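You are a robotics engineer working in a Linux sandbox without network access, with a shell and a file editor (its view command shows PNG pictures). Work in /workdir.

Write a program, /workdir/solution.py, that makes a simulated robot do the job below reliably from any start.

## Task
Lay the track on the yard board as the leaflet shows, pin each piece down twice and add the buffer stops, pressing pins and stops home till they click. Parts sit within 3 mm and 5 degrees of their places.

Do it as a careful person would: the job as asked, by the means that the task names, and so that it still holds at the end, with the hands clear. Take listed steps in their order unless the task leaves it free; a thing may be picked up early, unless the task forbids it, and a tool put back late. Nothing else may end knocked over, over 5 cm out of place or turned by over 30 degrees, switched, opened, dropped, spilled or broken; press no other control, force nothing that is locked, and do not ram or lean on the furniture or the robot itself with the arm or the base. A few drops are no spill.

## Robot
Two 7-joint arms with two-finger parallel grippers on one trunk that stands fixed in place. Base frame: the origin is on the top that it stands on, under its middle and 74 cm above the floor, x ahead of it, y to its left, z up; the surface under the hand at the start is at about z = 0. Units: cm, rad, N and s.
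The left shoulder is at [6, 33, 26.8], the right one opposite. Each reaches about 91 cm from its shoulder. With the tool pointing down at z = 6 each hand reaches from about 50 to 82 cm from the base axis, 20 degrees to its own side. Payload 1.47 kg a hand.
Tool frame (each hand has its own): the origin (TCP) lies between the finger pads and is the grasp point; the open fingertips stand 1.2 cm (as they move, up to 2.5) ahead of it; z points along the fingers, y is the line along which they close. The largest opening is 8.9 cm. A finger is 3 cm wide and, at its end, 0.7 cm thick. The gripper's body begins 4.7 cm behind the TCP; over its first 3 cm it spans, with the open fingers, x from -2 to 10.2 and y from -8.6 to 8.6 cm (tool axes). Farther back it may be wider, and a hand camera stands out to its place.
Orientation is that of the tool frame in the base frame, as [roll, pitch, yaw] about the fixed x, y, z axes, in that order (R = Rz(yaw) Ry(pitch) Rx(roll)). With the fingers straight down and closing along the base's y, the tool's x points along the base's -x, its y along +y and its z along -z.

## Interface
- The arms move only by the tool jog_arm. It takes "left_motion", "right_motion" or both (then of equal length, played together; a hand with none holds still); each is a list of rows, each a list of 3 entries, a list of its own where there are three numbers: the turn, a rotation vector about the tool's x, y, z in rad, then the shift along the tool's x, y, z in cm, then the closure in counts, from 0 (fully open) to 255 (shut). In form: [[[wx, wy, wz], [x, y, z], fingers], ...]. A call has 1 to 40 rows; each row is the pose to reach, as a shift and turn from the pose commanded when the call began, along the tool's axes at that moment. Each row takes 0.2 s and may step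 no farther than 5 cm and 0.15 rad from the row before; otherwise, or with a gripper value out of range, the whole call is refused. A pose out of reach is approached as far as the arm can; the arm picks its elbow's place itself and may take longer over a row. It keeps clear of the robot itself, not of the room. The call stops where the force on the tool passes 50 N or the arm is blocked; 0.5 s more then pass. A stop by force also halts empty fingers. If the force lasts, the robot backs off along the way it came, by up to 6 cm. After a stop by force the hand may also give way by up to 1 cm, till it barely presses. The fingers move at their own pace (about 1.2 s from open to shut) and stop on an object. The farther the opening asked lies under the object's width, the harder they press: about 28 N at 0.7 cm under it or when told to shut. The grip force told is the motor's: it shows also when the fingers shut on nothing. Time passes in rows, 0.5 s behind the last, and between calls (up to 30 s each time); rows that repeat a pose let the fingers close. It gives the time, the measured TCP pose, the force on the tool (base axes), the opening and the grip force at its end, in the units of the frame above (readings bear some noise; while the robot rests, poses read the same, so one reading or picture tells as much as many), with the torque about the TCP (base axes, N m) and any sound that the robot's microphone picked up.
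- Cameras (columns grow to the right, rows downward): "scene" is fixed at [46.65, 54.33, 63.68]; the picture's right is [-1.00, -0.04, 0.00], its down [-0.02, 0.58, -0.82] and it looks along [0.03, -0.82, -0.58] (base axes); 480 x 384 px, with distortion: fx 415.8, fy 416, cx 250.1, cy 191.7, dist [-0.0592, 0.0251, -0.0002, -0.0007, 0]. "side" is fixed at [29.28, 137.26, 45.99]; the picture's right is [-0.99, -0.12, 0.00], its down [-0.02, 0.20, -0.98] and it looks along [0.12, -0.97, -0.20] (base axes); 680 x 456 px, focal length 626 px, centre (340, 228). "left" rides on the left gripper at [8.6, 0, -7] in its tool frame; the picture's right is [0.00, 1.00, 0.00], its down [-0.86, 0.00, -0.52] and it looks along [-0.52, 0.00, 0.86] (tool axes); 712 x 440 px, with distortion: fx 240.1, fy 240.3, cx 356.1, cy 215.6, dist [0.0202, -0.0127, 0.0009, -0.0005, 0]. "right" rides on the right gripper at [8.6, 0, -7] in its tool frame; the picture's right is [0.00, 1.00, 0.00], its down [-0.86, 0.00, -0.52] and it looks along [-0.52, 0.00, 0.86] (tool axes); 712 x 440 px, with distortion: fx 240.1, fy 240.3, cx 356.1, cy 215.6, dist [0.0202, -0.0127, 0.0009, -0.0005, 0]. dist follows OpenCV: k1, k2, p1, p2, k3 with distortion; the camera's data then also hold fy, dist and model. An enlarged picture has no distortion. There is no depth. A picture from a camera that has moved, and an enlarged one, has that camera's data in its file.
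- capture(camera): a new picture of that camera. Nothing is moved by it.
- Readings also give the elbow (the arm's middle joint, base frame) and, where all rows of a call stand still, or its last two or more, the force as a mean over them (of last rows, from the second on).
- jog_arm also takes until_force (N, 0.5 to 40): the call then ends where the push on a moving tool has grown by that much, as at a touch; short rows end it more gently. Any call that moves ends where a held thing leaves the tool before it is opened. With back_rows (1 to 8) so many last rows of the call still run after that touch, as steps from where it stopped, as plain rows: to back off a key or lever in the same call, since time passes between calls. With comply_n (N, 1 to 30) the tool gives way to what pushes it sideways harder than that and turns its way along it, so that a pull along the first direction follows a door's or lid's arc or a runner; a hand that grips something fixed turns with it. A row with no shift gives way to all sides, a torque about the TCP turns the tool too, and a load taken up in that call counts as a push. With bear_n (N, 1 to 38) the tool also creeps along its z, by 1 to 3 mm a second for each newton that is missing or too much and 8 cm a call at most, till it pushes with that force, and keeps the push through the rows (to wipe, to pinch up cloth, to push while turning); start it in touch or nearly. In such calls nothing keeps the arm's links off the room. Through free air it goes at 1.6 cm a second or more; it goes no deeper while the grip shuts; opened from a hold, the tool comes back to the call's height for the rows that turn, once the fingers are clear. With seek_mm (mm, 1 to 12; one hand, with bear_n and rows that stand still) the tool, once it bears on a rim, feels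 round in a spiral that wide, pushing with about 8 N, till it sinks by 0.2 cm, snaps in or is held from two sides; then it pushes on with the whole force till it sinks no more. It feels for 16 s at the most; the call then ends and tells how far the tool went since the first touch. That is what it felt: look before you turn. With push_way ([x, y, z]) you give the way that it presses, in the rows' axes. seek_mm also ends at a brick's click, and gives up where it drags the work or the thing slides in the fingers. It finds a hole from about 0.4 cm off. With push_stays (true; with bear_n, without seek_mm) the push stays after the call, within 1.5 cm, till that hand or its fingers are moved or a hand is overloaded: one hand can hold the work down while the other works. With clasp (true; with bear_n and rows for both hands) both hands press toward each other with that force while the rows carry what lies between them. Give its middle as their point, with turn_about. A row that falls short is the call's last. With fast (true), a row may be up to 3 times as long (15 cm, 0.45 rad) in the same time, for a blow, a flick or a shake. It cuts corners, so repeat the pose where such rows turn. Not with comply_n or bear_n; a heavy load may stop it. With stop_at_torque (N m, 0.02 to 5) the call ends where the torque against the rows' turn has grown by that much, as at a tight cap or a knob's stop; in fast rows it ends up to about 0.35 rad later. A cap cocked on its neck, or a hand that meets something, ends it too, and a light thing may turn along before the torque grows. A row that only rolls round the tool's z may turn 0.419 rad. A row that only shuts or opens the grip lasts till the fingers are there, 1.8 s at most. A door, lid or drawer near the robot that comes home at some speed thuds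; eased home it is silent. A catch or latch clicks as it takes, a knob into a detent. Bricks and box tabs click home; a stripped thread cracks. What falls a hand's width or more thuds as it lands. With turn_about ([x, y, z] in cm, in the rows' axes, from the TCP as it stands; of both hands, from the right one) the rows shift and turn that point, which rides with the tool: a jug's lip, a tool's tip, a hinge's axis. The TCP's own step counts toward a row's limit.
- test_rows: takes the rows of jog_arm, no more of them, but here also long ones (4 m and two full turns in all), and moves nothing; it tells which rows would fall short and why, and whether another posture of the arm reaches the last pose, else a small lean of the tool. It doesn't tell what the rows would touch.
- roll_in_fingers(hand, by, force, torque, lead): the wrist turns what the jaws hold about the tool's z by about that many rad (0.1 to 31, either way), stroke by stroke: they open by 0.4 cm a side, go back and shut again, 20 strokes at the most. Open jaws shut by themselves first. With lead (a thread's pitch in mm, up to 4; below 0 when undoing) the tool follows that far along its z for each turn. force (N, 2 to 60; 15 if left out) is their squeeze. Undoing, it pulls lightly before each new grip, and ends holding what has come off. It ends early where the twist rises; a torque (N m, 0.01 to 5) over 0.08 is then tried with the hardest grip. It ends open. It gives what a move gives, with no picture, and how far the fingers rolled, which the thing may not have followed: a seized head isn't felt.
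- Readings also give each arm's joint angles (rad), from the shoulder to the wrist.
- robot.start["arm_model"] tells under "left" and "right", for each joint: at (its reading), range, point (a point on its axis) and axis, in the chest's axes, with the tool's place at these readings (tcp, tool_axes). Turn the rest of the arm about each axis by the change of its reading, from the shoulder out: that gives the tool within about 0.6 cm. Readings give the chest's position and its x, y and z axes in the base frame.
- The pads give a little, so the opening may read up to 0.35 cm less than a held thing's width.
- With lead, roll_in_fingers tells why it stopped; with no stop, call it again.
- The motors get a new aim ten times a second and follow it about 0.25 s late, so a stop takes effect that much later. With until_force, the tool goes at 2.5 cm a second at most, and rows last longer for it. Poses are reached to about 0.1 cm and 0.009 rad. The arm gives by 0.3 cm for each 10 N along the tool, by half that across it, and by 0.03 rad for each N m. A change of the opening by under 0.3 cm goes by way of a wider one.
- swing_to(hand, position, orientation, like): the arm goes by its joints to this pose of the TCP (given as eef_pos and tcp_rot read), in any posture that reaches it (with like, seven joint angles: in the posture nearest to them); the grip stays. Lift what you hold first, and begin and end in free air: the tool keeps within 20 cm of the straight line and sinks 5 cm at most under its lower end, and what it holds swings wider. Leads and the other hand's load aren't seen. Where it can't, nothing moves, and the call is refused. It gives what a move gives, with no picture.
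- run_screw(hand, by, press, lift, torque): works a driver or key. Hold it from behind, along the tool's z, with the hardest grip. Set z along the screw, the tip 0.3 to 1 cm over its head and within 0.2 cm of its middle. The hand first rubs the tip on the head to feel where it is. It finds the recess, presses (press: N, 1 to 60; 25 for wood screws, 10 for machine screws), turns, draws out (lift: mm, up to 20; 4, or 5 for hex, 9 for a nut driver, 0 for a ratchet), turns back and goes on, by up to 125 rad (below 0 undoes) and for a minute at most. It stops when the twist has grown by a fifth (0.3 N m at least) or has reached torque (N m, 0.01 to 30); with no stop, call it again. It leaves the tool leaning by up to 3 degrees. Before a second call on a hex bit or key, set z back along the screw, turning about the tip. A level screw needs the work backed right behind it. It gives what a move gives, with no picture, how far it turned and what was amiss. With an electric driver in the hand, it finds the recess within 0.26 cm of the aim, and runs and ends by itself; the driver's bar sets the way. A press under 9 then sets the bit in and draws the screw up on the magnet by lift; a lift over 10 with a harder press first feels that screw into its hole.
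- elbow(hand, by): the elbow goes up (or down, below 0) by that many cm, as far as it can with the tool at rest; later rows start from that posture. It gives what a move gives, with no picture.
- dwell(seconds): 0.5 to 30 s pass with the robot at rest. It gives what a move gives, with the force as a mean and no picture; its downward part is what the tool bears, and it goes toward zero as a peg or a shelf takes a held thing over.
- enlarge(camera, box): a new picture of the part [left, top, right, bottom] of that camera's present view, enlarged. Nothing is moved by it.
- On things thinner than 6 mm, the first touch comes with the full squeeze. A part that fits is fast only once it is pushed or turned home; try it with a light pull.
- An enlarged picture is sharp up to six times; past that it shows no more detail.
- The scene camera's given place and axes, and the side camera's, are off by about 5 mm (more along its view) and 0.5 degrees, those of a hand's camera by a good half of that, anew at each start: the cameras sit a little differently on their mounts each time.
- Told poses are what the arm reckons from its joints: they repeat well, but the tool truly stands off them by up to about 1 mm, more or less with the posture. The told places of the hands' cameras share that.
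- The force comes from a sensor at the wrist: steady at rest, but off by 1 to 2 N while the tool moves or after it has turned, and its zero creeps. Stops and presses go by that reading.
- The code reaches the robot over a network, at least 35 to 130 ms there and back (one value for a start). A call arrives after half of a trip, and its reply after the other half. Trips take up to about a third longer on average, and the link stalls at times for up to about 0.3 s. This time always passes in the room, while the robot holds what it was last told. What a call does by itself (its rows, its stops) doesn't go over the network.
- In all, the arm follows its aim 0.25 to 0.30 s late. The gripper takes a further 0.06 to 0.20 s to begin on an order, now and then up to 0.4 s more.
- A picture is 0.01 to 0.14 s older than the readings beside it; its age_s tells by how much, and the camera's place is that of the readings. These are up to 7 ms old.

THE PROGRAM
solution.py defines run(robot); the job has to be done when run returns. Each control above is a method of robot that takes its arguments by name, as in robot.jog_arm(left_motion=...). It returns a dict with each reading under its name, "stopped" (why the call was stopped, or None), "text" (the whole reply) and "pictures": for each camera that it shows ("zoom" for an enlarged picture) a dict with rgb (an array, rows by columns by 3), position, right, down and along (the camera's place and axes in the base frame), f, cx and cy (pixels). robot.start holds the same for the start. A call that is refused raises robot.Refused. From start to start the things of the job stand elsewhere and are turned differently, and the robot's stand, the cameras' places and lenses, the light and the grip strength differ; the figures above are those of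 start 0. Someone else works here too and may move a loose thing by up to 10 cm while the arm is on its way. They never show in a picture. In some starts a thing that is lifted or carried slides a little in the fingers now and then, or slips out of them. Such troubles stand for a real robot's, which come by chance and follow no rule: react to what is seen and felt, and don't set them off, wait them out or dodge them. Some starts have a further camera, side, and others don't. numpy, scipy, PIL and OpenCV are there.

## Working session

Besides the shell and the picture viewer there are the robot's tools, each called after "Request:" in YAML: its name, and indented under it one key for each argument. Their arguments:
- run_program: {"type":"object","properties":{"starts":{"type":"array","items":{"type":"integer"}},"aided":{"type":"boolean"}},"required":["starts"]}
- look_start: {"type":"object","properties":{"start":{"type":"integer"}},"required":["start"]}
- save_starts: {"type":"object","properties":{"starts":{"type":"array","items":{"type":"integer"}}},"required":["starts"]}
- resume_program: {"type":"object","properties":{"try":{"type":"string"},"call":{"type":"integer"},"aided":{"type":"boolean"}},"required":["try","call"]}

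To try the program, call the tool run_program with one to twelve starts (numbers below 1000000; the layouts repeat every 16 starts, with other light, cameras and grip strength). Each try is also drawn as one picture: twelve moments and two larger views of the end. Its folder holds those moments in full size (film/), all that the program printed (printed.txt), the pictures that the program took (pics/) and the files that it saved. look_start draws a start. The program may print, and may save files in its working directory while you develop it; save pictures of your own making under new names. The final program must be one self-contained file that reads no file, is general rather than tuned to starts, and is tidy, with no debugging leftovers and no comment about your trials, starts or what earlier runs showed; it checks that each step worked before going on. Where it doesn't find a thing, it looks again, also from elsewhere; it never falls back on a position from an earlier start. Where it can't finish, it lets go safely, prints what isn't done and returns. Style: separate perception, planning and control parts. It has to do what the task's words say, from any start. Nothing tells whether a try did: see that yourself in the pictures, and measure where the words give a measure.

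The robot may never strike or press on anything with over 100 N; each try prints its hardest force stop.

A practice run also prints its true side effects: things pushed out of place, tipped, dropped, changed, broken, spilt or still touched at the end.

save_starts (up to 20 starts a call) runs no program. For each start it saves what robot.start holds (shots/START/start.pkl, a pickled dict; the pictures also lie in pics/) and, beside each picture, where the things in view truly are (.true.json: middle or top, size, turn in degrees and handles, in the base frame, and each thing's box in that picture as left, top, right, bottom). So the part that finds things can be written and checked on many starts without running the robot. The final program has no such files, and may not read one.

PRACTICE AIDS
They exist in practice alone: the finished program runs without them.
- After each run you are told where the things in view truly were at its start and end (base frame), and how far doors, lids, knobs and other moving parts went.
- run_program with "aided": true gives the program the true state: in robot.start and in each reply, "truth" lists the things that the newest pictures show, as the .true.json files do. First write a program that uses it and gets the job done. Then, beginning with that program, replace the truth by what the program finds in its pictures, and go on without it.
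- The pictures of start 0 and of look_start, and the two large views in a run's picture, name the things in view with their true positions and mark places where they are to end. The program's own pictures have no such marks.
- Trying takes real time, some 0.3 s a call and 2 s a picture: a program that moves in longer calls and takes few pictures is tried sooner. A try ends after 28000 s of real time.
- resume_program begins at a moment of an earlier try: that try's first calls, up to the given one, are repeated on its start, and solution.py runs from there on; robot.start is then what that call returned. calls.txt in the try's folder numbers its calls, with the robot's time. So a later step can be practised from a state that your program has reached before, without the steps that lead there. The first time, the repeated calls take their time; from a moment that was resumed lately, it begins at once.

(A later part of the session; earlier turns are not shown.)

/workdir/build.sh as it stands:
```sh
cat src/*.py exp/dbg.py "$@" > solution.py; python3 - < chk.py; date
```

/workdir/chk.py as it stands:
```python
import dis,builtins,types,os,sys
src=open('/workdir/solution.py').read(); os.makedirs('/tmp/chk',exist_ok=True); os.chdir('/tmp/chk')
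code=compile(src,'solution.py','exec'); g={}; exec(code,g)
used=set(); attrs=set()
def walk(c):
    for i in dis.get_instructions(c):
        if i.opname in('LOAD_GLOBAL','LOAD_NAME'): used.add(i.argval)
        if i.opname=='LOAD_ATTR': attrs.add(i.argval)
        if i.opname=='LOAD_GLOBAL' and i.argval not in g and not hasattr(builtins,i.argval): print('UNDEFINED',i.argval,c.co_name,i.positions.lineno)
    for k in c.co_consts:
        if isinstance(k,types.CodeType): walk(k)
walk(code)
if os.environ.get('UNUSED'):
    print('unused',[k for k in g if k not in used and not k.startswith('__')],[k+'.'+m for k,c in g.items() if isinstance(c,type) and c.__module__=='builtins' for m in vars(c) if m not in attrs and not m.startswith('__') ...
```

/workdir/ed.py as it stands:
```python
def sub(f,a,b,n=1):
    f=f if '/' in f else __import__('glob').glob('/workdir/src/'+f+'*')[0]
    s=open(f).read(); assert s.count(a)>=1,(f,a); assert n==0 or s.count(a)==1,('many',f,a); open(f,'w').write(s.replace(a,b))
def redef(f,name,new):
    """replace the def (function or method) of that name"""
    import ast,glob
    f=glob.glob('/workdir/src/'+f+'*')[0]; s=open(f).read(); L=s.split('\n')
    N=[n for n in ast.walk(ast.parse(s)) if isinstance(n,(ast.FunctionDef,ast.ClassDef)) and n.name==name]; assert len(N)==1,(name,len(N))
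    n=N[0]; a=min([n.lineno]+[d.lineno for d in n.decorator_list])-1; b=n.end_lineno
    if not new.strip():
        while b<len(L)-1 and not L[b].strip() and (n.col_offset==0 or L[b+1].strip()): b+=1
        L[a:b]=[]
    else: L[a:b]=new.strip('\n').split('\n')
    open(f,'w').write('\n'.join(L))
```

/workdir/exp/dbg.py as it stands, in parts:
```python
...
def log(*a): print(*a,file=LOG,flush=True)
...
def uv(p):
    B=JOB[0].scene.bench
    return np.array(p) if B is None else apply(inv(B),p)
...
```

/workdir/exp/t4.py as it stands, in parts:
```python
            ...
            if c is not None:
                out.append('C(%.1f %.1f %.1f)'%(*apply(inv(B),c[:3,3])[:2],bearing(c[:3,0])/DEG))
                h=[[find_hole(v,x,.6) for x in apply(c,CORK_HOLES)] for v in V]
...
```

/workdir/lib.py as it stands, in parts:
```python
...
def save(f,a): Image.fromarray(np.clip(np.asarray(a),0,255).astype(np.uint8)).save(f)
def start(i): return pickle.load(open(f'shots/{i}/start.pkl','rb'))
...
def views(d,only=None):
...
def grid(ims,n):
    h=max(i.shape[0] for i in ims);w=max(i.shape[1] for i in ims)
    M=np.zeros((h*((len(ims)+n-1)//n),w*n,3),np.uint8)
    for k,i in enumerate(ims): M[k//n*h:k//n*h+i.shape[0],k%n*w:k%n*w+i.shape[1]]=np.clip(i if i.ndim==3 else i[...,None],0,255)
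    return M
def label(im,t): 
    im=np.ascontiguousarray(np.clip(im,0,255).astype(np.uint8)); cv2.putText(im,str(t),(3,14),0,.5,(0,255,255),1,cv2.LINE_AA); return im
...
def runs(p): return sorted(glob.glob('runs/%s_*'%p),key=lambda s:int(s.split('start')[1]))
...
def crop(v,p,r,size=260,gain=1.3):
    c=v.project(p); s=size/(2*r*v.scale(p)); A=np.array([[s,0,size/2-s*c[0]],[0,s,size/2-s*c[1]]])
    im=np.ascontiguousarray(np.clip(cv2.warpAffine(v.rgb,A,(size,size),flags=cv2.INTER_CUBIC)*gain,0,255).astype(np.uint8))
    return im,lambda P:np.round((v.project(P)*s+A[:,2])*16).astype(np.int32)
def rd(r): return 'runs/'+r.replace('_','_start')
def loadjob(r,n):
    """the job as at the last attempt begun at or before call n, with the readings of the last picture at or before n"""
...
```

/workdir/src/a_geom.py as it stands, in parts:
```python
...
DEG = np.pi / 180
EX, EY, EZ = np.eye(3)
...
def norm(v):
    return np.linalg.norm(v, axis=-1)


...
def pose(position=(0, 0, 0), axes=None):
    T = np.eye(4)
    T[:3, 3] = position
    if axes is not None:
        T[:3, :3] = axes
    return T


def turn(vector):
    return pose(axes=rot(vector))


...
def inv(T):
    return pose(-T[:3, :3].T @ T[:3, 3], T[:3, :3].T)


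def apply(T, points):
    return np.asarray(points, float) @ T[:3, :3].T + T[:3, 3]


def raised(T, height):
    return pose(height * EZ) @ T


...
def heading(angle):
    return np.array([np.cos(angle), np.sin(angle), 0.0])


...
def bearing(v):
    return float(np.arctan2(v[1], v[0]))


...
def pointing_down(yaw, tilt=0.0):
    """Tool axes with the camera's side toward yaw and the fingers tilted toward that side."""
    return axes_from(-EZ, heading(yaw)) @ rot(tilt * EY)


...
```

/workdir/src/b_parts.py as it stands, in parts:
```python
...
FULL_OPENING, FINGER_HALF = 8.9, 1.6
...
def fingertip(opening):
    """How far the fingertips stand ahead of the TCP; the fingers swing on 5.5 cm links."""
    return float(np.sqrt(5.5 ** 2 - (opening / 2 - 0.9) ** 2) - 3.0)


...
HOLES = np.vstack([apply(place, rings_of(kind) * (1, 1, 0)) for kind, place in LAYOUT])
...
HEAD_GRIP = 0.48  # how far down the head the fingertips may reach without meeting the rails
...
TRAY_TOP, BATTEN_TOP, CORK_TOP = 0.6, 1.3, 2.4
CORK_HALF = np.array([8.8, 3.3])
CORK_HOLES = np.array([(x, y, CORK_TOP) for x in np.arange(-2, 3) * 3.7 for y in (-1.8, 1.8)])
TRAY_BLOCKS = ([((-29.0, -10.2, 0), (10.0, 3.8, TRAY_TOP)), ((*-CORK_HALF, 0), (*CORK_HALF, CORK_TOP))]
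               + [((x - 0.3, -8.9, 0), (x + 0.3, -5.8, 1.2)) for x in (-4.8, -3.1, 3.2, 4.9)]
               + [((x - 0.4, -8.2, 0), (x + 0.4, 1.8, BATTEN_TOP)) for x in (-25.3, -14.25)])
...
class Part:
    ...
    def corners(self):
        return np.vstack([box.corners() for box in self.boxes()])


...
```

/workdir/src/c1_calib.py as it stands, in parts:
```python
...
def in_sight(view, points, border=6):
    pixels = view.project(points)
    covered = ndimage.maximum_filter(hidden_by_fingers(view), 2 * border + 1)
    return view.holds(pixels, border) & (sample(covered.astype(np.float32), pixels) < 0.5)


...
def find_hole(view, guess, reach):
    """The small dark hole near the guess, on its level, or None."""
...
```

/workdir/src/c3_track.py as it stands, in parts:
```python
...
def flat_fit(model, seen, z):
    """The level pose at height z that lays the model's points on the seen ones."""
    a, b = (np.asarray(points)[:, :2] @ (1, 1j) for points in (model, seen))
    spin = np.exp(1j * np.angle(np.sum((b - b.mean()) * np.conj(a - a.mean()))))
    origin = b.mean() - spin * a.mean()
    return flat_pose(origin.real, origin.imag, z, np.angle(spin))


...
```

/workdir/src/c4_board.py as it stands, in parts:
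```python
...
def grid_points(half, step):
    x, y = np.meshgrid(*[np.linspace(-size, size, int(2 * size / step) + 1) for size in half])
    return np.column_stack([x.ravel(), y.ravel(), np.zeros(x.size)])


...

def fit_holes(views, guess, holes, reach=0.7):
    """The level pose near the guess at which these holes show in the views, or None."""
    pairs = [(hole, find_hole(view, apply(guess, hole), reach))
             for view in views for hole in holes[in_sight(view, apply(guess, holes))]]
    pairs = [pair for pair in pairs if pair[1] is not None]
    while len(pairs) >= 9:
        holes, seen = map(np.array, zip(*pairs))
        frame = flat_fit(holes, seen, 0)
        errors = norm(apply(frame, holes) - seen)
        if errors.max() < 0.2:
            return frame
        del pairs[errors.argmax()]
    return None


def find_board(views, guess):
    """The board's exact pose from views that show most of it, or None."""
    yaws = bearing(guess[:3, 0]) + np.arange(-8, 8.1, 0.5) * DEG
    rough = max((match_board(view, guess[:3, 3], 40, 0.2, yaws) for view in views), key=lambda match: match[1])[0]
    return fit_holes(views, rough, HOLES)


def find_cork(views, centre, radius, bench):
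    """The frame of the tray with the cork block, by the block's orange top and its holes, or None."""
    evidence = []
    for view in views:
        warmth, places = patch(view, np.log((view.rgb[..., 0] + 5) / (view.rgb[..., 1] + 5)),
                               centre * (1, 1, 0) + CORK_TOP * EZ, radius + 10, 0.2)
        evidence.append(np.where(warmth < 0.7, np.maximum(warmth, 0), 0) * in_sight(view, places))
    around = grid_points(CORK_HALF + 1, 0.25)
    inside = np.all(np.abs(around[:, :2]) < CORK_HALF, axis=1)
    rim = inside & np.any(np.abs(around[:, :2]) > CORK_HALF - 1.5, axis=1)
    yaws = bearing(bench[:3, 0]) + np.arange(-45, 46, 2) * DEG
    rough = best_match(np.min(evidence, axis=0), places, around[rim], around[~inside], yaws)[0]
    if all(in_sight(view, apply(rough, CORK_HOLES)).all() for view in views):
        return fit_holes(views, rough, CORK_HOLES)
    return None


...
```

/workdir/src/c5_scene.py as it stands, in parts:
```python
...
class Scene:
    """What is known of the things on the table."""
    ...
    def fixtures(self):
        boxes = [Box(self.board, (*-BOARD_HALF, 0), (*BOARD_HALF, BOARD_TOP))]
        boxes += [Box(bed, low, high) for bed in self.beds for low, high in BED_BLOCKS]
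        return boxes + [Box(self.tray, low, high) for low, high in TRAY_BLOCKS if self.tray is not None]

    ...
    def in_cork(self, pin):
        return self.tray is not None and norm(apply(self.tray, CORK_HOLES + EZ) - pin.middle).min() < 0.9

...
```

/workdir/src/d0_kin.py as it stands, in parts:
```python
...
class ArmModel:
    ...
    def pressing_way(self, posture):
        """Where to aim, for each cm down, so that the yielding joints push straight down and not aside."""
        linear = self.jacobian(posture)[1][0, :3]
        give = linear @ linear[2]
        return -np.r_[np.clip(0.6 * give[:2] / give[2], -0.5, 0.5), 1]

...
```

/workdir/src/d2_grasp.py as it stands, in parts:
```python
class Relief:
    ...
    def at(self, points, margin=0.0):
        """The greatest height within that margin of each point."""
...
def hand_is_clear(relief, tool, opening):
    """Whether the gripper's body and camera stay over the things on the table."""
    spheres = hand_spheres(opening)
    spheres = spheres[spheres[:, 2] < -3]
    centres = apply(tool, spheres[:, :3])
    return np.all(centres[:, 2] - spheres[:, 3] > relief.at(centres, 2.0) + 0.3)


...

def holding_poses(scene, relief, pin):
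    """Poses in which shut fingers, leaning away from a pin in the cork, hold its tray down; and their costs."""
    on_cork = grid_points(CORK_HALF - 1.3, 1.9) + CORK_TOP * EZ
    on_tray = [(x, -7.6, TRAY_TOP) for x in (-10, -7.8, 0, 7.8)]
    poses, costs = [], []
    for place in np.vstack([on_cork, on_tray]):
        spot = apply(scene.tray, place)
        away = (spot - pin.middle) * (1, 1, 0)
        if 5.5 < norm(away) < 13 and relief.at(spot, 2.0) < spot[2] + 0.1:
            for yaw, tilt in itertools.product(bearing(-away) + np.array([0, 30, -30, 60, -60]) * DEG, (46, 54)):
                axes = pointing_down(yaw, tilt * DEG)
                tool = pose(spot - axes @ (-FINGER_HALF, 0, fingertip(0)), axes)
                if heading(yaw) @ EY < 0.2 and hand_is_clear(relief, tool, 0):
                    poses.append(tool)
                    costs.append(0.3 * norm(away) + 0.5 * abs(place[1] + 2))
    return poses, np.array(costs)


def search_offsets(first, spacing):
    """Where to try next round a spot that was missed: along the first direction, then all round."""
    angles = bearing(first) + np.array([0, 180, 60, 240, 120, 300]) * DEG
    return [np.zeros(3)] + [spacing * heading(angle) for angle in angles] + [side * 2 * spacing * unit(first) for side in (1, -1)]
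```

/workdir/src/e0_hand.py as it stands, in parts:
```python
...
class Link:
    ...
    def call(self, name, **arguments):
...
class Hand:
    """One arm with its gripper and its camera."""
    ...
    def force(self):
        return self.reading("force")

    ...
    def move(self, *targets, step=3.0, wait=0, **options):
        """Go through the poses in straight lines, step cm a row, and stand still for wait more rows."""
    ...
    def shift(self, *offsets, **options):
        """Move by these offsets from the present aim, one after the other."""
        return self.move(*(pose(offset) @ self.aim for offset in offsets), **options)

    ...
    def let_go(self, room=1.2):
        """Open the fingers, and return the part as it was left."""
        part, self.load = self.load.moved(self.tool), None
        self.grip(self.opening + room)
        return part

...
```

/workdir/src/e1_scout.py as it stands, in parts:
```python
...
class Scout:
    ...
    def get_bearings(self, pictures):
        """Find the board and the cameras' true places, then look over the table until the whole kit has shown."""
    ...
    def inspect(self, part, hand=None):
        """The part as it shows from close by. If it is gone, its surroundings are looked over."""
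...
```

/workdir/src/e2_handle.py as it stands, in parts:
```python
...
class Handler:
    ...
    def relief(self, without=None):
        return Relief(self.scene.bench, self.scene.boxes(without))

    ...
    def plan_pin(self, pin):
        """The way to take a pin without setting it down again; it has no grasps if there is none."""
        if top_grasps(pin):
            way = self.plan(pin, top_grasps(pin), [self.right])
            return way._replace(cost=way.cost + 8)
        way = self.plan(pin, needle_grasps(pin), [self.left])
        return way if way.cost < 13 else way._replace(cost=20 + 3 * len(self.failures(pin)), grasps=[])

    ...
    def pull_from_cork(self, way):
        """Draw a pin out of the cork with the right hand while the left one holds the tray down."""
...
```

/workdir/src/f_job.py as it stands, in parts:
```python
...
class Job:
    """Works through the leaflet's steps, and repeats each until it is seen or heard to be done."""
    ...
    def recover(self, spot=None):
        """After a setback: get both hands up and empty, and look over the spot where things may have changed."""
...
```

View /workdir/v/a.png

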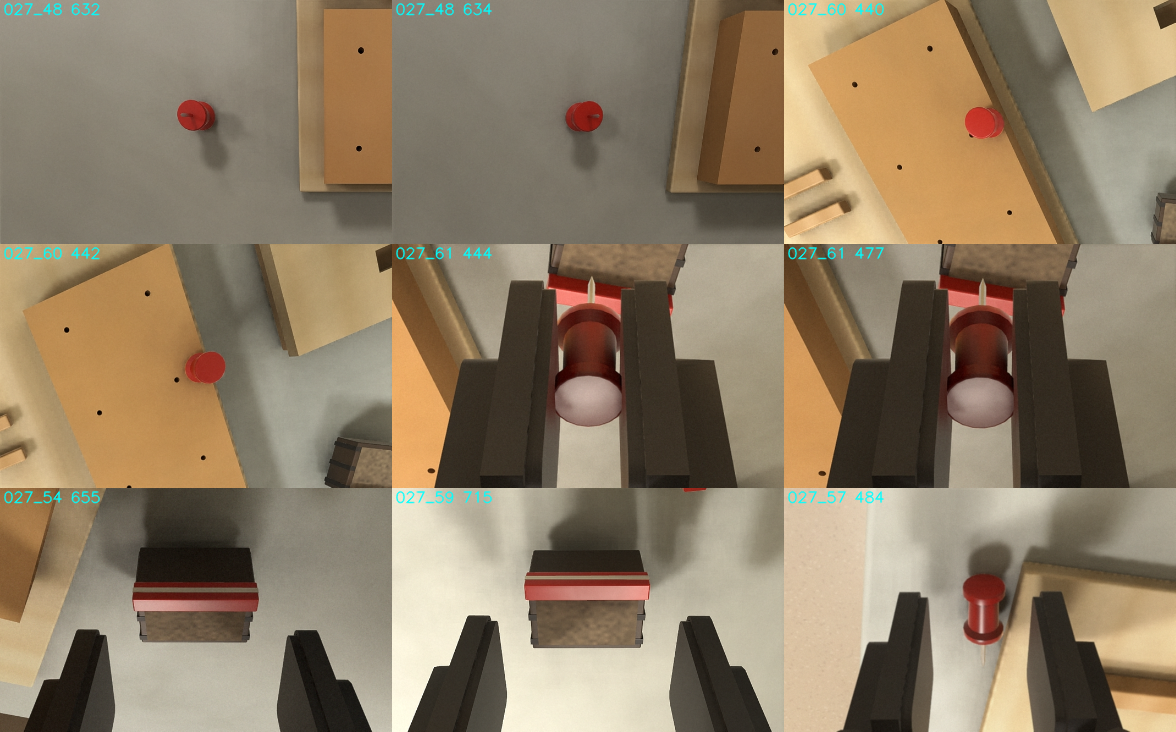

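```bash
cd /workdir && sed -n 1,22p src/c2_red.py; W=120 ./lg 027_60 443 453 | grep -v pic; W=120 ./lg 027_59 286 290 | grep -v pic;  W=120 ./lg 027_53 417 421 | grep -v pic; python3 - <<E
from lib import *
J=loadjob('027_53',386); T=J.scene.tray; ims=[]
for n,v in views(rd('027_53'),range(380,516)).items():
    for t in v.truth or []:
        if t['name']=='push pin' and norm(apply(inv(T),t['centre'])[:2]-(-3.7,1.8))<2.5 and n in(384,395,409,418,427,505,514): print(n,apply(inv(T),t['centre']),{k:x for k,x in t.items() if k in('size','yaw','tilt')})
    if n in(384,386,395,407,409,418,503,505,514):
        im,f=crop(v,apply(T,(-3.7,1.8,2.8)),3.2,250,1)
        for h in CORK_HOLES: cv2.circle(im,tuple(map(int,f(apply(T,h)))),60,(0,255,0),1,16,4)
        ims.append(label(im,n))
J=loadjob('027_57',480); v=views(rd('027_57'),[480])[480]; im,f=crop(v,J.xy(3.5,-25.8,.6),4.5,250,1)
for b in J.scene.fixtures(): cv2.polylines(im,[f(b.corners()[[1,3,7,5]])],True,(0,255,0),1,16,4)
ims.append(im)
save('v/a.png',grid(ims,5))
E
```

```text
def redness(view):
    return view.rgb @ np.float32([1, -2, 1])


def red_mask(view):
    red, gray = (ndimage.gaussian_filter(image, 0.7) for image in (redness(view), view.gray))
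    return ndimage.binary_fill_holes(ndimage.binary_opening(red > 0.42 * gray + 7))


def hull_of(view, solid, frame):
    """The corners of a convex solid's silhouette, and the outward normal of the side that follows each."""
    pixels = view.project(apply(frame, solid))
    hull = pixels[cv2.convexHull(pixels.astype(np.float32), returnPoints=False)[:, 0]]
    return hull, unit(np.roll(hull, -1, axis=0) - hull)[:, ::-1] * (1, -1)


def outside_by(view, pixels, solids, frame):
    """How far each pixel lies outside the silhouette of these convex solids, in cm."""
    distance = np.full(len(pixels), 1e3)
    for solid in solids:
        hull, normals = hull_of(view, solid, frame)
        distance = np.minimum(distance, (pixels @ normals.T - np.sum(hull * normals, axis=1)).max(axis=1))
# 443 swi l t655 [ 27.12 -12.14   8.67] F [ 0.  -0.1 -0.5] w 1.88   
# 444 jog l t656 [ 27.16 -12.12   8.66] F [ 0.  -0.2  0.1] w 2.6 uf  
# 446 jog l t660 [ 27.2  -12.13   5.41] F [ 0.  -0.1  0.1] w 2.6 uf  
# 447 jog l t662 [ 27.2  -12.13   5.41] F [0.  0.2 0.2] w 1.16   
# 448 jog l t663 [ 27.24 -12.14   9.15] F [-0.2 -0.2 -1.4] w 1.16   
> put_down  left
# 449 swi l t666 [ 38.41 -11.88  11.13] F [ 0.4 -0.1 -1.8] w 1.16   ['heard: thud']
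# 450 swi l t669 [ 49.59 -11.52   8.96] F [-0.3 -0.3 -1.8] w 1.16   
# 451 jog l t670 [ 49.59 -11.55   7.61] F [ 0.   0.2 -1.7] w 1.16 uf stopped in row 5 (left hand): the force on the tool
# 452 jog l t672 [ 49.58 -11.53   7.61] F [0.  0.  0.1] w 2.4   
# 453 jog l t673 [ 49.55 -11.54   9.05] F [-0.1  0.3 -0.1] w 2.4   
STEP 11 call 453
> attempt  pin(68.69,8.15,3.80|0,-90)
> find  
> inspect  pin(50.70,-12.67,6.32|135,0) left
> observe  [ 50.7 -12.7   6.3] r5 left pin(50.70,-12.67,6.32|135,0)
# 286 jog l t421 [ 34.65 -17.81   8.63] F [ 0.  -0.2  0.1] w 2.61   
# 287 jog l t422 [ 34.67 -17.92   8.61] F [ 0.1  0.1 -0.2] w 2.61   
# 289 jog l t426 [ 34.7  -17.89   5.39] F [ 0.1 -0.4  0.2] w 2.61 uf  
# 290 jog l t427 [ 34.6  -17.91   5.48] F [-0.1 -0.5  0.2] w 1.16   
# 417 jog r t669 [ 27.5  -12.42   7.08] F [-0.2  0.2  0. ] w 2.59 uf  
# 419 jog r t672 [ 27.51 -12.44   5.38] F [ 0.2 -0.1  0.2] w 2.59 uf  
# 420 jog r t673 [ 27.49 -12.43   5.38] F [-0.1 -0.3 -0.2] w 1.15   
# 421 jog r t676 [ 27.43 -12.9   11.19] F [-0.2 -0.4 -0.4] w 0.0  stopped in row 5 (right hand): the held thing left the
384 [-3.839  2.017  2.5  ] {'size': [1.2, 1.2, 3.2], 'yaw': 153.0, 'tilt': 0}
395 [-3.909  2.088  2.5  ] {'size': [1.2, 1.2, 3.2], 'yaw': 155.0, 'tilt': 1}
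409 [-3.626  2.228  2.4  ] {'size': [1.2, 1.2, 3.2], 'yaw': 160.0, 'tilt': 1}
418 [-3.626  2.228  2.4  ] {'size': [1.2, 1.2, 3.2], 'yaw': 155.0, 'tilt': 0}
505 [-3.13   2.581  3.3  ] {'size': [1.2, 1.2, 3.2], 'yaw': -165.0, 'tilt': 4}
514 [-3.13   2.581  3.2  ] {'size': [1.2, 1.2, 3.2], 'yaw': -165.0, 'tilt': 4}
```

View /workdir/v/a.png

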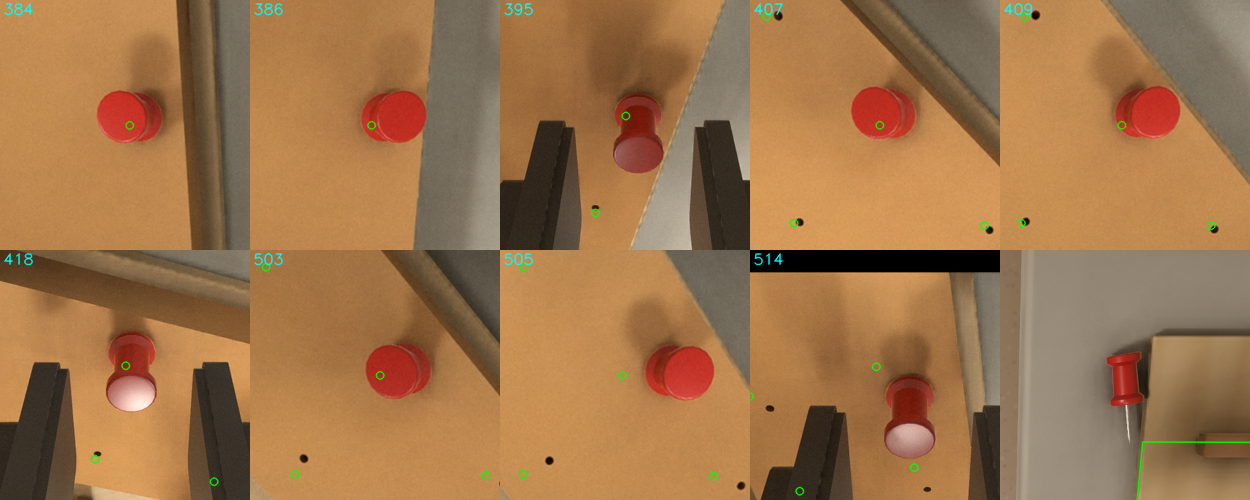

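```bash
cd /workdir && python3 - <<'E'
from ed import *
redef('d2','holding_poses','''
def holding_poses(scene, relief, pin):
    """Poses in which shut fingers, leaning away from a pin in the cork, hold its tray down; and their costs.

    A pose costs the more, the harder it must press so that the pull does not tip the tray over one of its edges.
    """
    on_cork = grid_points(CORK_HALF - 1.3, 1.9) + CORK_TOP * EZ
    on_tray = [(x, -7.6, TRAY_TOP) for x in (-10, -7.8, 0, 7.8)] + [(-14.25, y, BATTEN_TOP) for y in (-3, 0.5)]
    edges, pulled = np.array(TRAY_BLOCKS[0])[:, :2], apply(inv(scene.tray), pin.middle)[:2]
    poses, costs = [], []
    for place in np.vstack([on_cork, on_tray]):
        spot = apply(scene.tray, place)
        away = (spot - pin.middle) * (1, 1, 0)
        if 5.5 < norm(away) < 14 and relief.at(spot, 2.0) < spot[2] + 0.1:
            for yaw, tilt in itertools.product(bearing(-away) + np.arange(-90, 91, 30) * DEG, (42, 52)):
                axes = pointing_down(yaw, tilt * DEG)
                tool = pose(spot - axes @ (-FINGER_HALF, 0, fingertip(0)), axes)
                if heading(yaw) @ EY < 0.2 and hand_is_clear(relief, tool, 0):
                    poses.append(tool)
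                    costs.append(8 * np.max((edges - pulled) / (edges - place[:2])))
    return poses, np.array(costs)
''')
redef('c4','fit_holes','''
def fit_holes(views, guess, holes):
    """The level pose near the guess at which these holes show in the views, or None; and how often one showed."""
    pairs = [(hole, find_hole(view, apply(guess, hole), 0.7))
             for view in views for hole in holes[in_sight(view, apply(guess, holes))]]
    pairs = [pair for pair in pairs if pair[1] is not None]
    while len(pairs) >= 9:
        holes, seen = map(np.array, zip(*pairs))
        frame = flat_fit(holes, seen, 0)
        errors = norm(apply(frame, holes) - seen)
        if errors.max() < 0.2:
            return frame, len(pairs)
        del pairs[errors.argmax()]
    return None, 0
''')
sub('c4','return fit_holes(views, rough, HOLES)','return fit_holes(views, rough, HOLES)[0]')
sub('c4','''    if all(in_sight(view, apply(rough, CORK_HOLES)).all() for view in views):
        return fit_holes(views, rough, CORK_HOLES)
    return None''','''    fits = [fit_holes(views, rough @ pose(shift * EX), CORK_HOLES) for shift in np.arange(-4, 5) * 0.925]
    tray, count = max(fits, key=lambda fit: fit[1])
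    return tray if count > 12 and all(in_sight(view, apply(tray, CORK_HOLES), 6).all() for view in views) else None''')
E
cat > exp/e12.py <<'E'
def _work(self):
    self.scout.get_bearings(self.link.robot.start["pictures"])
    H=self.handler; sc=self.scene; left,right=self.left,self.right
    Scene.in_cork=lambda s,p: p.kind=='pin' and abs(p.frame[2,2])>.9 and np.all(np.abs(apply(inv(s.tray),p.middle)[:2])<CORK_HALF+.3) and p.middle[2]>2.6
    def bear(h,f): h.shift(.45*h.planner.model.pressing_way(h.posture),step=.2,wait=2)
    Hand.bear_down=bear
    rise=Hand.rise; N=[0]
    def slow(h):
        if h.load is not None and h is right:
            N[0]+=1
            for k in range(26):
                tw=0 if abs(h.force[2])<14 else (.4 if k%2 else -.4)
                if tw: h.move(h.aim@turn(tw*EZ),h.aim@turn(-tw*EZ),h.aim,wait=2)
                else: h.shift(.15*EZ,wait=2)
                r=self.link.call('capture',camera='right') if k%4==3 else {}
                log('PULL',k,tw,h.tool[2,3],h.force,left.force,left.tool[2,3],[t['centre'][2] for t in r.get('truth',[]) if t['name']=='push pin' and norm((t['centre']-h.tool[:3,3])[:2])<1])
                if k>10 and abs(h.force[2])<1: break
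            if abs(h.force[2])>3: h.shift(-.5*EZ); h.let_go()
        rise(h)
    Hand.rise=slow
    for pin in [p for p in sc.loose if sc.in_cork(p)]:
        pin=self.scout.inspect(pin); log('TRAYPOS',apply(inv(sc.tray),pin.middle))
        try: H.pull_from_cork(H.plan_pin(pin))
        except Trouble: pass
        self.recover()
Job.work=_work
E
sh build.sh exp/e12.py; python3 - <<E
from lib import *
for d in runs('027'):
    J=loadjob(d[5:].replace('start',''),200); out=[]
    for vs,c,r in pairs(d)[:12]:
        if r>12:
            t=time.time(); T=find_cork(vs,c,r,J.scene.bench)
            if T is not None: out.append('(%.1f %.1f %.1f)'%(*J.uv(T[:3,3])[:2],bearing(T[:3,0]@J.scene.bench[:3,:3])/DEG))
    print(d,*out,'%.1f'%(time.time()-t))
E
```

```text
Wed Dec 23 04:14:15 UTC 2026
runs/027_start48 (31.1 -14.7 -0.0) (31.1 -14.7 -0.0) 0.6
runs/027_start51 (31.0 -14.7 0.0) (31.1 -14.7 0.1) 0.7
runs/027_start52 (31.1 -14.7 -0.0) (31.1 -14.8 -0.0) (31.0 -14.8 -0.0) 0.5
runs/027_start53 (31.0 -14.7 -0.1) (31.0 -14.7 -0.1) (31.2 -14.6 -0.0) 0.5
runs/027_start54 (31.0 -14.7 -0.0) (31.1 -14.7 -0.1) (31.1 -14.8 -0.0) (31.1 -14.8 -0.1) 0.5
runs/027_start56 (31.2 -14.6 0.1) (31.2 -14.6 0.0) (31.1 -14.7 -0.0) 0.5
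runs/027_start57 (31.2 -14.7 -0.1) (31.2 -14.7 -0.0) 0.6
runs/027_start58 (31.0 -14.8 -0.0) (31.1 -14.8 -0.0) 0.7
runs/027_start59 (31.1 -14.7 -0.0) (31.1 -14.7 0.0) 0.6
runs/027_start60 (30.9 -14.8 -0.1) (30.9 -15.0 -0.1) 0.8
runs/027_start61 (31.1 -14.6 0.1) (31.0 -14.5 0.0) 0.8
runs/027_start62 (31.1 -14.8 -0.1) (31.2 -14.9 -0.0) 0.6
```

Request:
run_program:
  starts: [53,60]
  aided: true

```text
start 53: the program ran to its end; ended at 134 s after 73 calls; force stops 0; side effects: none; picture: runs/028_start53/film.png
truly, at the start (base frame, cm): yard board middle [47.4, -41.7, 1.6], turned 135.0 degrees; ballasted track point middle [51.8, -20.9, 1.8], turned 135.0 degrees; ballasted straight track middle [85.3, -47.9, 1.8], turned 132.0 degrees; ballasted straight track middle [72.3, -33.5, 1.8], turned 132.0 degrees; ballasted curved track middle [67.1, -38.2, 1.8], turned 132.0 degrees; ballasted straight track middle [80.1, -52.6, 1.8], turned 132.0 degrees; push pin middle [44.5, -25.5, 0.6], turned 59.0 degrees; push pin middle [32.7, 3.7, 0.6], turned -16.0 degrees; push pin middle [42.8, 1.7, 0.6], turned 16.0 degrees; push pin middle [50.8, -27.8, 1.2], turned -161.0 degrees; push pin middle [27.5, -13.6, 0.6], turned 144.0 degrees; push pin middle [52.9, -7.2, 0.6], turned -120.0 degrees; push pin middle [36.9, -3.3, 1.2], turned 45.0 degrees; push pin middle [41.1, -20.0, 0.7], turned -46.0 degrees; push pin middle [37.1, -13.4, 2.5], turned 153.0 degrees; push pin middle [20.3, -9.5, 0.6], turned 104.0 degrees
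truly, at the end (base frame, cm): yard board middle [47.4, -41.7, 1.6], turned 135.0 degrees; ballasted track point middle [49.7, -23.1, 1.8], turned 130.0 degrees; ballasted straight track middle [85.3, -47.9, 1.8], turned 132.0 degrees; ballasted straight track middle [72.3, -33.5, 1.8], turned 132.0 degrees; ballasted curved track middle [67.1, -38.2, 1.8], turned 132.0 degrees; ballasted straight track middle [80.1, -52.6, 1.8], turned 132.0 degrees; push pin middle [44.5, -25.5, 0.6], turned 59.0 degrees; push pin middle [32.7, 3.7, 0.6], turned -16.0 degrees; push pin middle [42.8, 1.7, 0.6], turned 16.0 degrees; push pin middle [47.1, -29.2, 0.6], turned -159.0 degrees; push pin middle [27.5, -13.6, 0.6], turned 144.0 degrees; push pin middle [52.9, -7.2, 0.6], turned -120.0 degrees; push pin middle [37.1, -3.4, 1.2], turned 44.0 degrees; push pin middle [40.1, -20.0, 0.6], turned -30.0 degrees; push pin middle [37.1, -13.5, 3.0], turned 144.0 degrees; push pin middle [20.3, -9.5, 0.6], turned 104.0 degrees
Not done: 1 x point, 10 x pin, 3 x straight, 1 x curve, 2 x stop
73 calls 1 troubles

start 60: the program ran to its end; ended at 175 s after 108 calls; force stops 0; side effects: none; picture: runs/028_start60/film.png
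truly, at the start (base frame, cm): yard board middle [47.4, -41.7, 1.6], turned 135.0 degrees; ballasted track point middle [51.8, -20.9, 1.8], turned 135.0 degrees; ballasted straight track middle [85.4, -48.5, 1.8], turned 131.0 degrees; ballasted straight track middle [72.7, -33.8, 1.8], turned 131.0 degrees; ballasted curved track middle [67.4, -38.4, 1.8], turned 131.0 degrees; ballasted straight track middle [80.2, -53.1, 1.8], turned 131.0 degrees; push pin middle [47.6, -2.1, 0.6], turned 67.0 degrees; push pin middle [45.7, 0.1, 0.6], turned -64.0 degrees; push pin middle [49.5, -28.1, 1.2], turned 53.0 degrees; push pin middle [30.2, -4.3, 2.5], turned 18.0 degrees; push pin middle [21.1, -4.6, 0.6], turned -48.0 degrees; push pin middle [24.7, 6.1, 0.6], turned -10.0 degrees; push pin middle [48.3, -24.7, 1.2], turned -31.0 degrees; push pin middle [36.6, -13.9, 2.5], turned -117.0 degrees; push pin middle [39.1, -0.5, 1.5], turned 135.0 degrees; push pin middle [39.9, -3.4, 1.2], turned -11.0 degrees
truly, at the end (base frame, cm): yard board middle [47.4, -41.7, 1.6], turned 135.0 degrees; ballasted track point middle [49.9, -23.0, 1.8], turned 128.0 degrees; ballasted straight track middle [85.4, -48.5, 1.8], turned 131.0 degrees; ballasted straight track middle [72.7, -33.8, 1.8], turned 131.0 degrees; ballasted curved track middle [67.4, -38.4, 1.8], turned 131.0 degrees; ballasted straight track middle [80.2, -53.1, 1.8], turned 131.0 degrees; push pin middle [47.6, -2.1, 0.6], turned 67.0 degrees; push pin middle [45.7, 0.1, 0.6], turned -64.0 degrees; push pin middle [47.5, -29.6, 0.6], turned -129.0 degrees; push pin middle [30.7, -4.1, 3.1], turned 64.0 degrees; push pin middle [21.1, -4.6, 0.6], turned -48.0 degrees; push pin middle [24.7, 6.1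, 0.6], turned -10.0 degrees; push pin middle [45.6, -26.0, 0.6], turned -20.0 degrees; push pin middle [36.5, -14.2, 3.2], turned -117.0 degrees; push pin middle [39.7, -0.7, 1.5], turned 133.0 degrees; push pin middle [40.4, -3.7, 1.2], turned -13.0 degrees
Not done: 1 x point, 10 x pin, 3 x straight, 1 x curve, 2 x stop
108 calls 2 troubles
```

```bash
cd /workdir && for s in 53 60; do grep -E 'PULL|TRAYPOS|^!!' runs/028_start$s/log.txt; done;  W=110 ./lg 028_53 47 69 | grep -v -E 'pic|PULL'
```

```text
TRAYPOS [-3.81  2.29  3.4 ]
PULL 0 0 5.52 [-0.9  1.1  0. ] [ 0.6 -1.1  7.3] 4.97 []
PULL 1 0 5.64 [ 0.4 -1.7 -0.1] [-0.5  1.4  9.1] 4.98 []
PULL 2 0 5.79 [ 0.5 -1.7 -0.9] [0.1 1.2 9. ] 4.98 []
PULL 3 0 5.96 [-1.2  0.1 -1.4] [ 0.4 -0.2  7.8] 4.98 [2.5]
PULL 4 0 6.03 [-0.9  0.7 -2.8] [ 0.8 -1.1  7.6] 4.98 []
PULL 5 0 6.07 [-4.2  3.2 -1. ] [ 0.5 -2.6  6.9] 4.98 []
PULL 6 0 6.13 [ 0.1 -0.6 -7.8] [0.1 0.7 8.5] 5.0 []
PULL 7 0 6.19 [ 1.3 -1.  -8.9] [-1.1  1.8 11.5] 5.0 [2.7]
PULL 8 0 6.34 [ 1.7 -3.3 -8.8] [ 0.1  1.8 10.9] 5.03 []
PULL 9 0 6.52 [-0.2 -0.1 -9.4] [-0.3  0.4 11.6] 5.06 []
PULL 10 0 6.77 [  0.3  -1.5 -10.5] [-0.4  1.4 12.8] 5.11 []
PULL 11 0 6.93 [ -1.1   1.1 -11.8] [ 0.   0.8 14.1] 5.15 [3.3]
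PULL 12 0 7.13 [  2.4  -3.  -10. ] [-0.7  2.1 12.3] 5.1 []
!! 70 pull_from_cork the right hand lost the pin
TRAYPOS [-3.82  3.    3.39]
PULL 0 0 5.47 [-1.4 -0.3  0.3] [-0.5  0.   8.2] 4.97 []
PULL 1 0 5.62 [-1.1 -0.7  0. ] [0.  0.  8.2] 4.97 []
PULL 2 0 5.74 [ 0.2 -2.1 -1.2] [0.3 1.6 9.2] 4.97 []
PULL 3 0 5.87 [ 2.  -4.  -2.3] [1.  2.1 9.4] 4.97 [2.6]
PULL 4 0 6.02 [-2.4  3.3 -2.1] [ 0.  -2.3  5.4] 4.97 []
PULL 5 0 6.15 [-1.3  0.  -3.1] [ 0.4 -0.9  7.2] 4.97 []
PULL 6 0 6.18 [-0.3 -1.2 -5.4] [0.  0.8 9.1] 4.97 []
PULL 7 0 6.2 [-2.4  2.6 -5.5] [ 0.  -2.5  6.3] 4.98 [2.7]
PULL 8 0 6.36 [-0.5  0.1 -8.4] [ 0.  -0.2 10.2] 5.05 []
PULL 9 0 6.49 [-0.5  0.2 -8.6] [ 0.  -0.2 10.8] 5.08 []
PULL 10 0 6.59 [-0.3 -0.2 -8.7] [-0.4 -0.2 11.2] 5.09 []
PULL 11 0 6.67 [-0.7  0.1 -8.8] [ 0.1 -0.2 11.7] 5.1 [3.1]
PULL 12 0 7.01 [  0.5  -0.6 -10.7] [-0.4  0.7 14.4] 5.21 []
!! 69 pull_from_cork the right hand lost the pin
TRAYPOS [7.41 0.39 3.33]
PULL 0 0 5.37 [ 1.   0.7 -2.5] [-1.4  1.   8.6] 4.97 []
PULL 1 0 5.38 [ 1.   0.1 -5.7] [-0.7 -0.8  7.6] 4.97 []
PULL 2 0 5.46 [ 1.2  0.3 -9.8] [-1.2  0.  10.3] 5.03 []
PULL 3 0 5.59 [  2.6  -1.1 -11.3] [-1.6  1.  11.7] 5.09 [2.6]
PULL 4 0 5.71 [  1.3  -0.5 -12.3] [-1.9  1.1 13.2] 5.17 []
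PULL 5 0 5.79 [  2.4  -1.2 -13. ] [-2.2  1.5 14.1] 5.22 []
PULL 6 0 5.92 [  2.7  -1.4 -14.2] [-2.6  1.7 15.7] 5.31 []
PULL 7 0.4 6.3 [-1.6  0.8 -5.1] [-0.5  0.7  9.4] 4.97 [2.7]
PULL 8 0 6.33 [ 0.8 -0.5 -5.4] [-0.7  0.8  9.5] 4.97 []
PULL 9 0 6.38 [-1.1  1.4 -8.1] [-1.1 -0.3  9.3] 4.96 []
PULL 10 0 6.55 [-0.8  1.4 -9.4] [-0.1 -1.1  9.9] 5.06 []
PULL 11 0 6.62 [-0.2  0.3 -9.9] [-0.5 -0.1 10.2] 5.04 [3.0]
PULL 12 0 6.75 [-1.2  1.3 -9.6] [-0.9 -0.8 10.1] 5.07 []
!! 105 pull_from_cork the right hand lost the pin
# 47 jog l t100 [ 34.22 -17.83   4.97] F [ 1.  -0.4  8. ] w 0.0   
# 48 jog r t101 [ 27.23 -12.56   7.19] F [0.1 0.  0.2] w 2.52 uf  
# 50 jog r t104 [ 27.24 -12.56   5.45] F [ 0.  -0.1 -0.1] w 2.52 uf  
# 51 jog r t105 [ 27.26 -12.54   5.46] F [-4.3  3.8  2. ] w 1.15   
# 52 jog r t107 [ 27.28 -12.5    5.52] F [-0.9  1.1  0. ] w 1.15   
# 53 jog r t108 [ 27.19 -12.47   5.64] F [ 0.4 -1.7 -0.1] w 1.15   
# 54 jog r t109 [ 27.24 -12.48   5.79] F [ 0.5 -1.7 -0.9] w 1.15   
# 55 jog r t111 [ 27.22 -12.49   5.96] F [-1.2  0.1 -1.4] w 1.15   
# 57 jog r t112 [ 27.23 -12.39   6.03] F [-0.9  0.7 -2.8] w 1.15   
# 58 jog r t113 [ 27.23 -12.35   6.07] F [-4.2  3.2 -1. ] w 1.15   
# 59 jog r t115 [ 27.27 -12.31   6.13] F [ 0.1 -0.6 -7.8] w 1.15   
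# 60 jog r t116 [ 27.26 -12.33   6.19] F [ 1.3 -1.  -8.9] w 1.15   
# 62 jog r t118 [ 27.26 -12.32   6.34] F [ 1.7 -3.3 -8.8] w 1.15   
# 63 jog r t119 [ 27.27 -12.38   6.52] F [-0.2 -0.1 -9.4] w 1.15   
# 64 jog r t120 [ 27.22 -12.5    6.77] F [  0.3  -1.5 -10.5] w 1.15   
# 65 jog r t122 [ 27.22 -12.49   6.93] F [ -1.1   1.1 -11.8] w 1.15   
# 67 jog r t123 [ 27.24 -12.49   7.13] F [  2.4  -3.  -10. ] w 1.15   
# 68 jog r t124 [ 27.22 -12.81   7.71] F [-0.1 -0.1  0. ] w 0.0  stopped in row 1 (right hand): the held thing
# 69 jog r t126 [ 27.23 -12.76   7.66] F [0. 0. 0.] w 2.66   
```

```bash
cd /workdir && cat > exp/e12.py <<'E'
def _work(self):
    self.scout.get_bearings(self.link.robot.start["pictures"])
    H=self.handler; sc=self.scene; left,right=self.left,self.right
    Scene.in_cork=lambda s,p: p.kind=='pin' and abs(p.frame[2,2])>.9 and np.all(np.abs(apply(inv(s.tray),p.middle)[:2])<CORK_HALF+.3) and p.middle[2]>2.6
    bd=Hand.bear_down; Hand.bear_down=lambda h,f: bd(h,32)
    global HEAD_GRIP; HEAD_GRIP=.85
    rise=Hand.rise; N=[int(self.link.robot.start["pictures"]['scene']['rgb'].sum())]
    def tz(h):
        r=self.link.call('capture',camera='right')
        return [t['centre'][2] for t in r.get('truth',[]) if t['name']=='push pin' and norm((t['centre']-h.tool[:3,3])[:2])<1]
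    def slow(h):
        if h.load is not None and h is right:
            N[0]+=1; V=N[0]%3; out=[]
            try:
              if V==2:
                r=self.link.call('roll_in_fingers',hand='right',by=-25,force=60,lead=-4); h.aim=h.tool
                out.append((r['time'],h.tool[2,3].round(2),h.opening,tz(h)))
              else:
                for k in range(12):
                    if V: h.move(raised(h.aim,.2)@turn((.9 if k%2 else -.9)*EZ),wait=2)
                    else: h.shift(.2*EZ,wait=2)
                    out.append('%.1f:%.0f/%.0f'%(h.tool[2,3],-h.force[2],left.force[2]))
                    if k%3==2: out.append(tz(h))
            finally: log('PULL',V,*out)
        rise(h)
    Hand.rise=slow
    for pin in [p for p in sc.loose if sc.in_cork(p)]:
        pin=self.scout.inspect(pin); log('TRAYPOS',apply(inv(sc.tray),pin.middle))
        try: H.pull_from_cork(H.plan_pin(pin))
        except Trouble: pass
        Hand.rise=rise; self.recover(); Hand.rise=slow
Job.work=_work
E
sh build.sh exp/e12.py
```

```text
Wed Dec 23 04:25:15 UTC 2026
```

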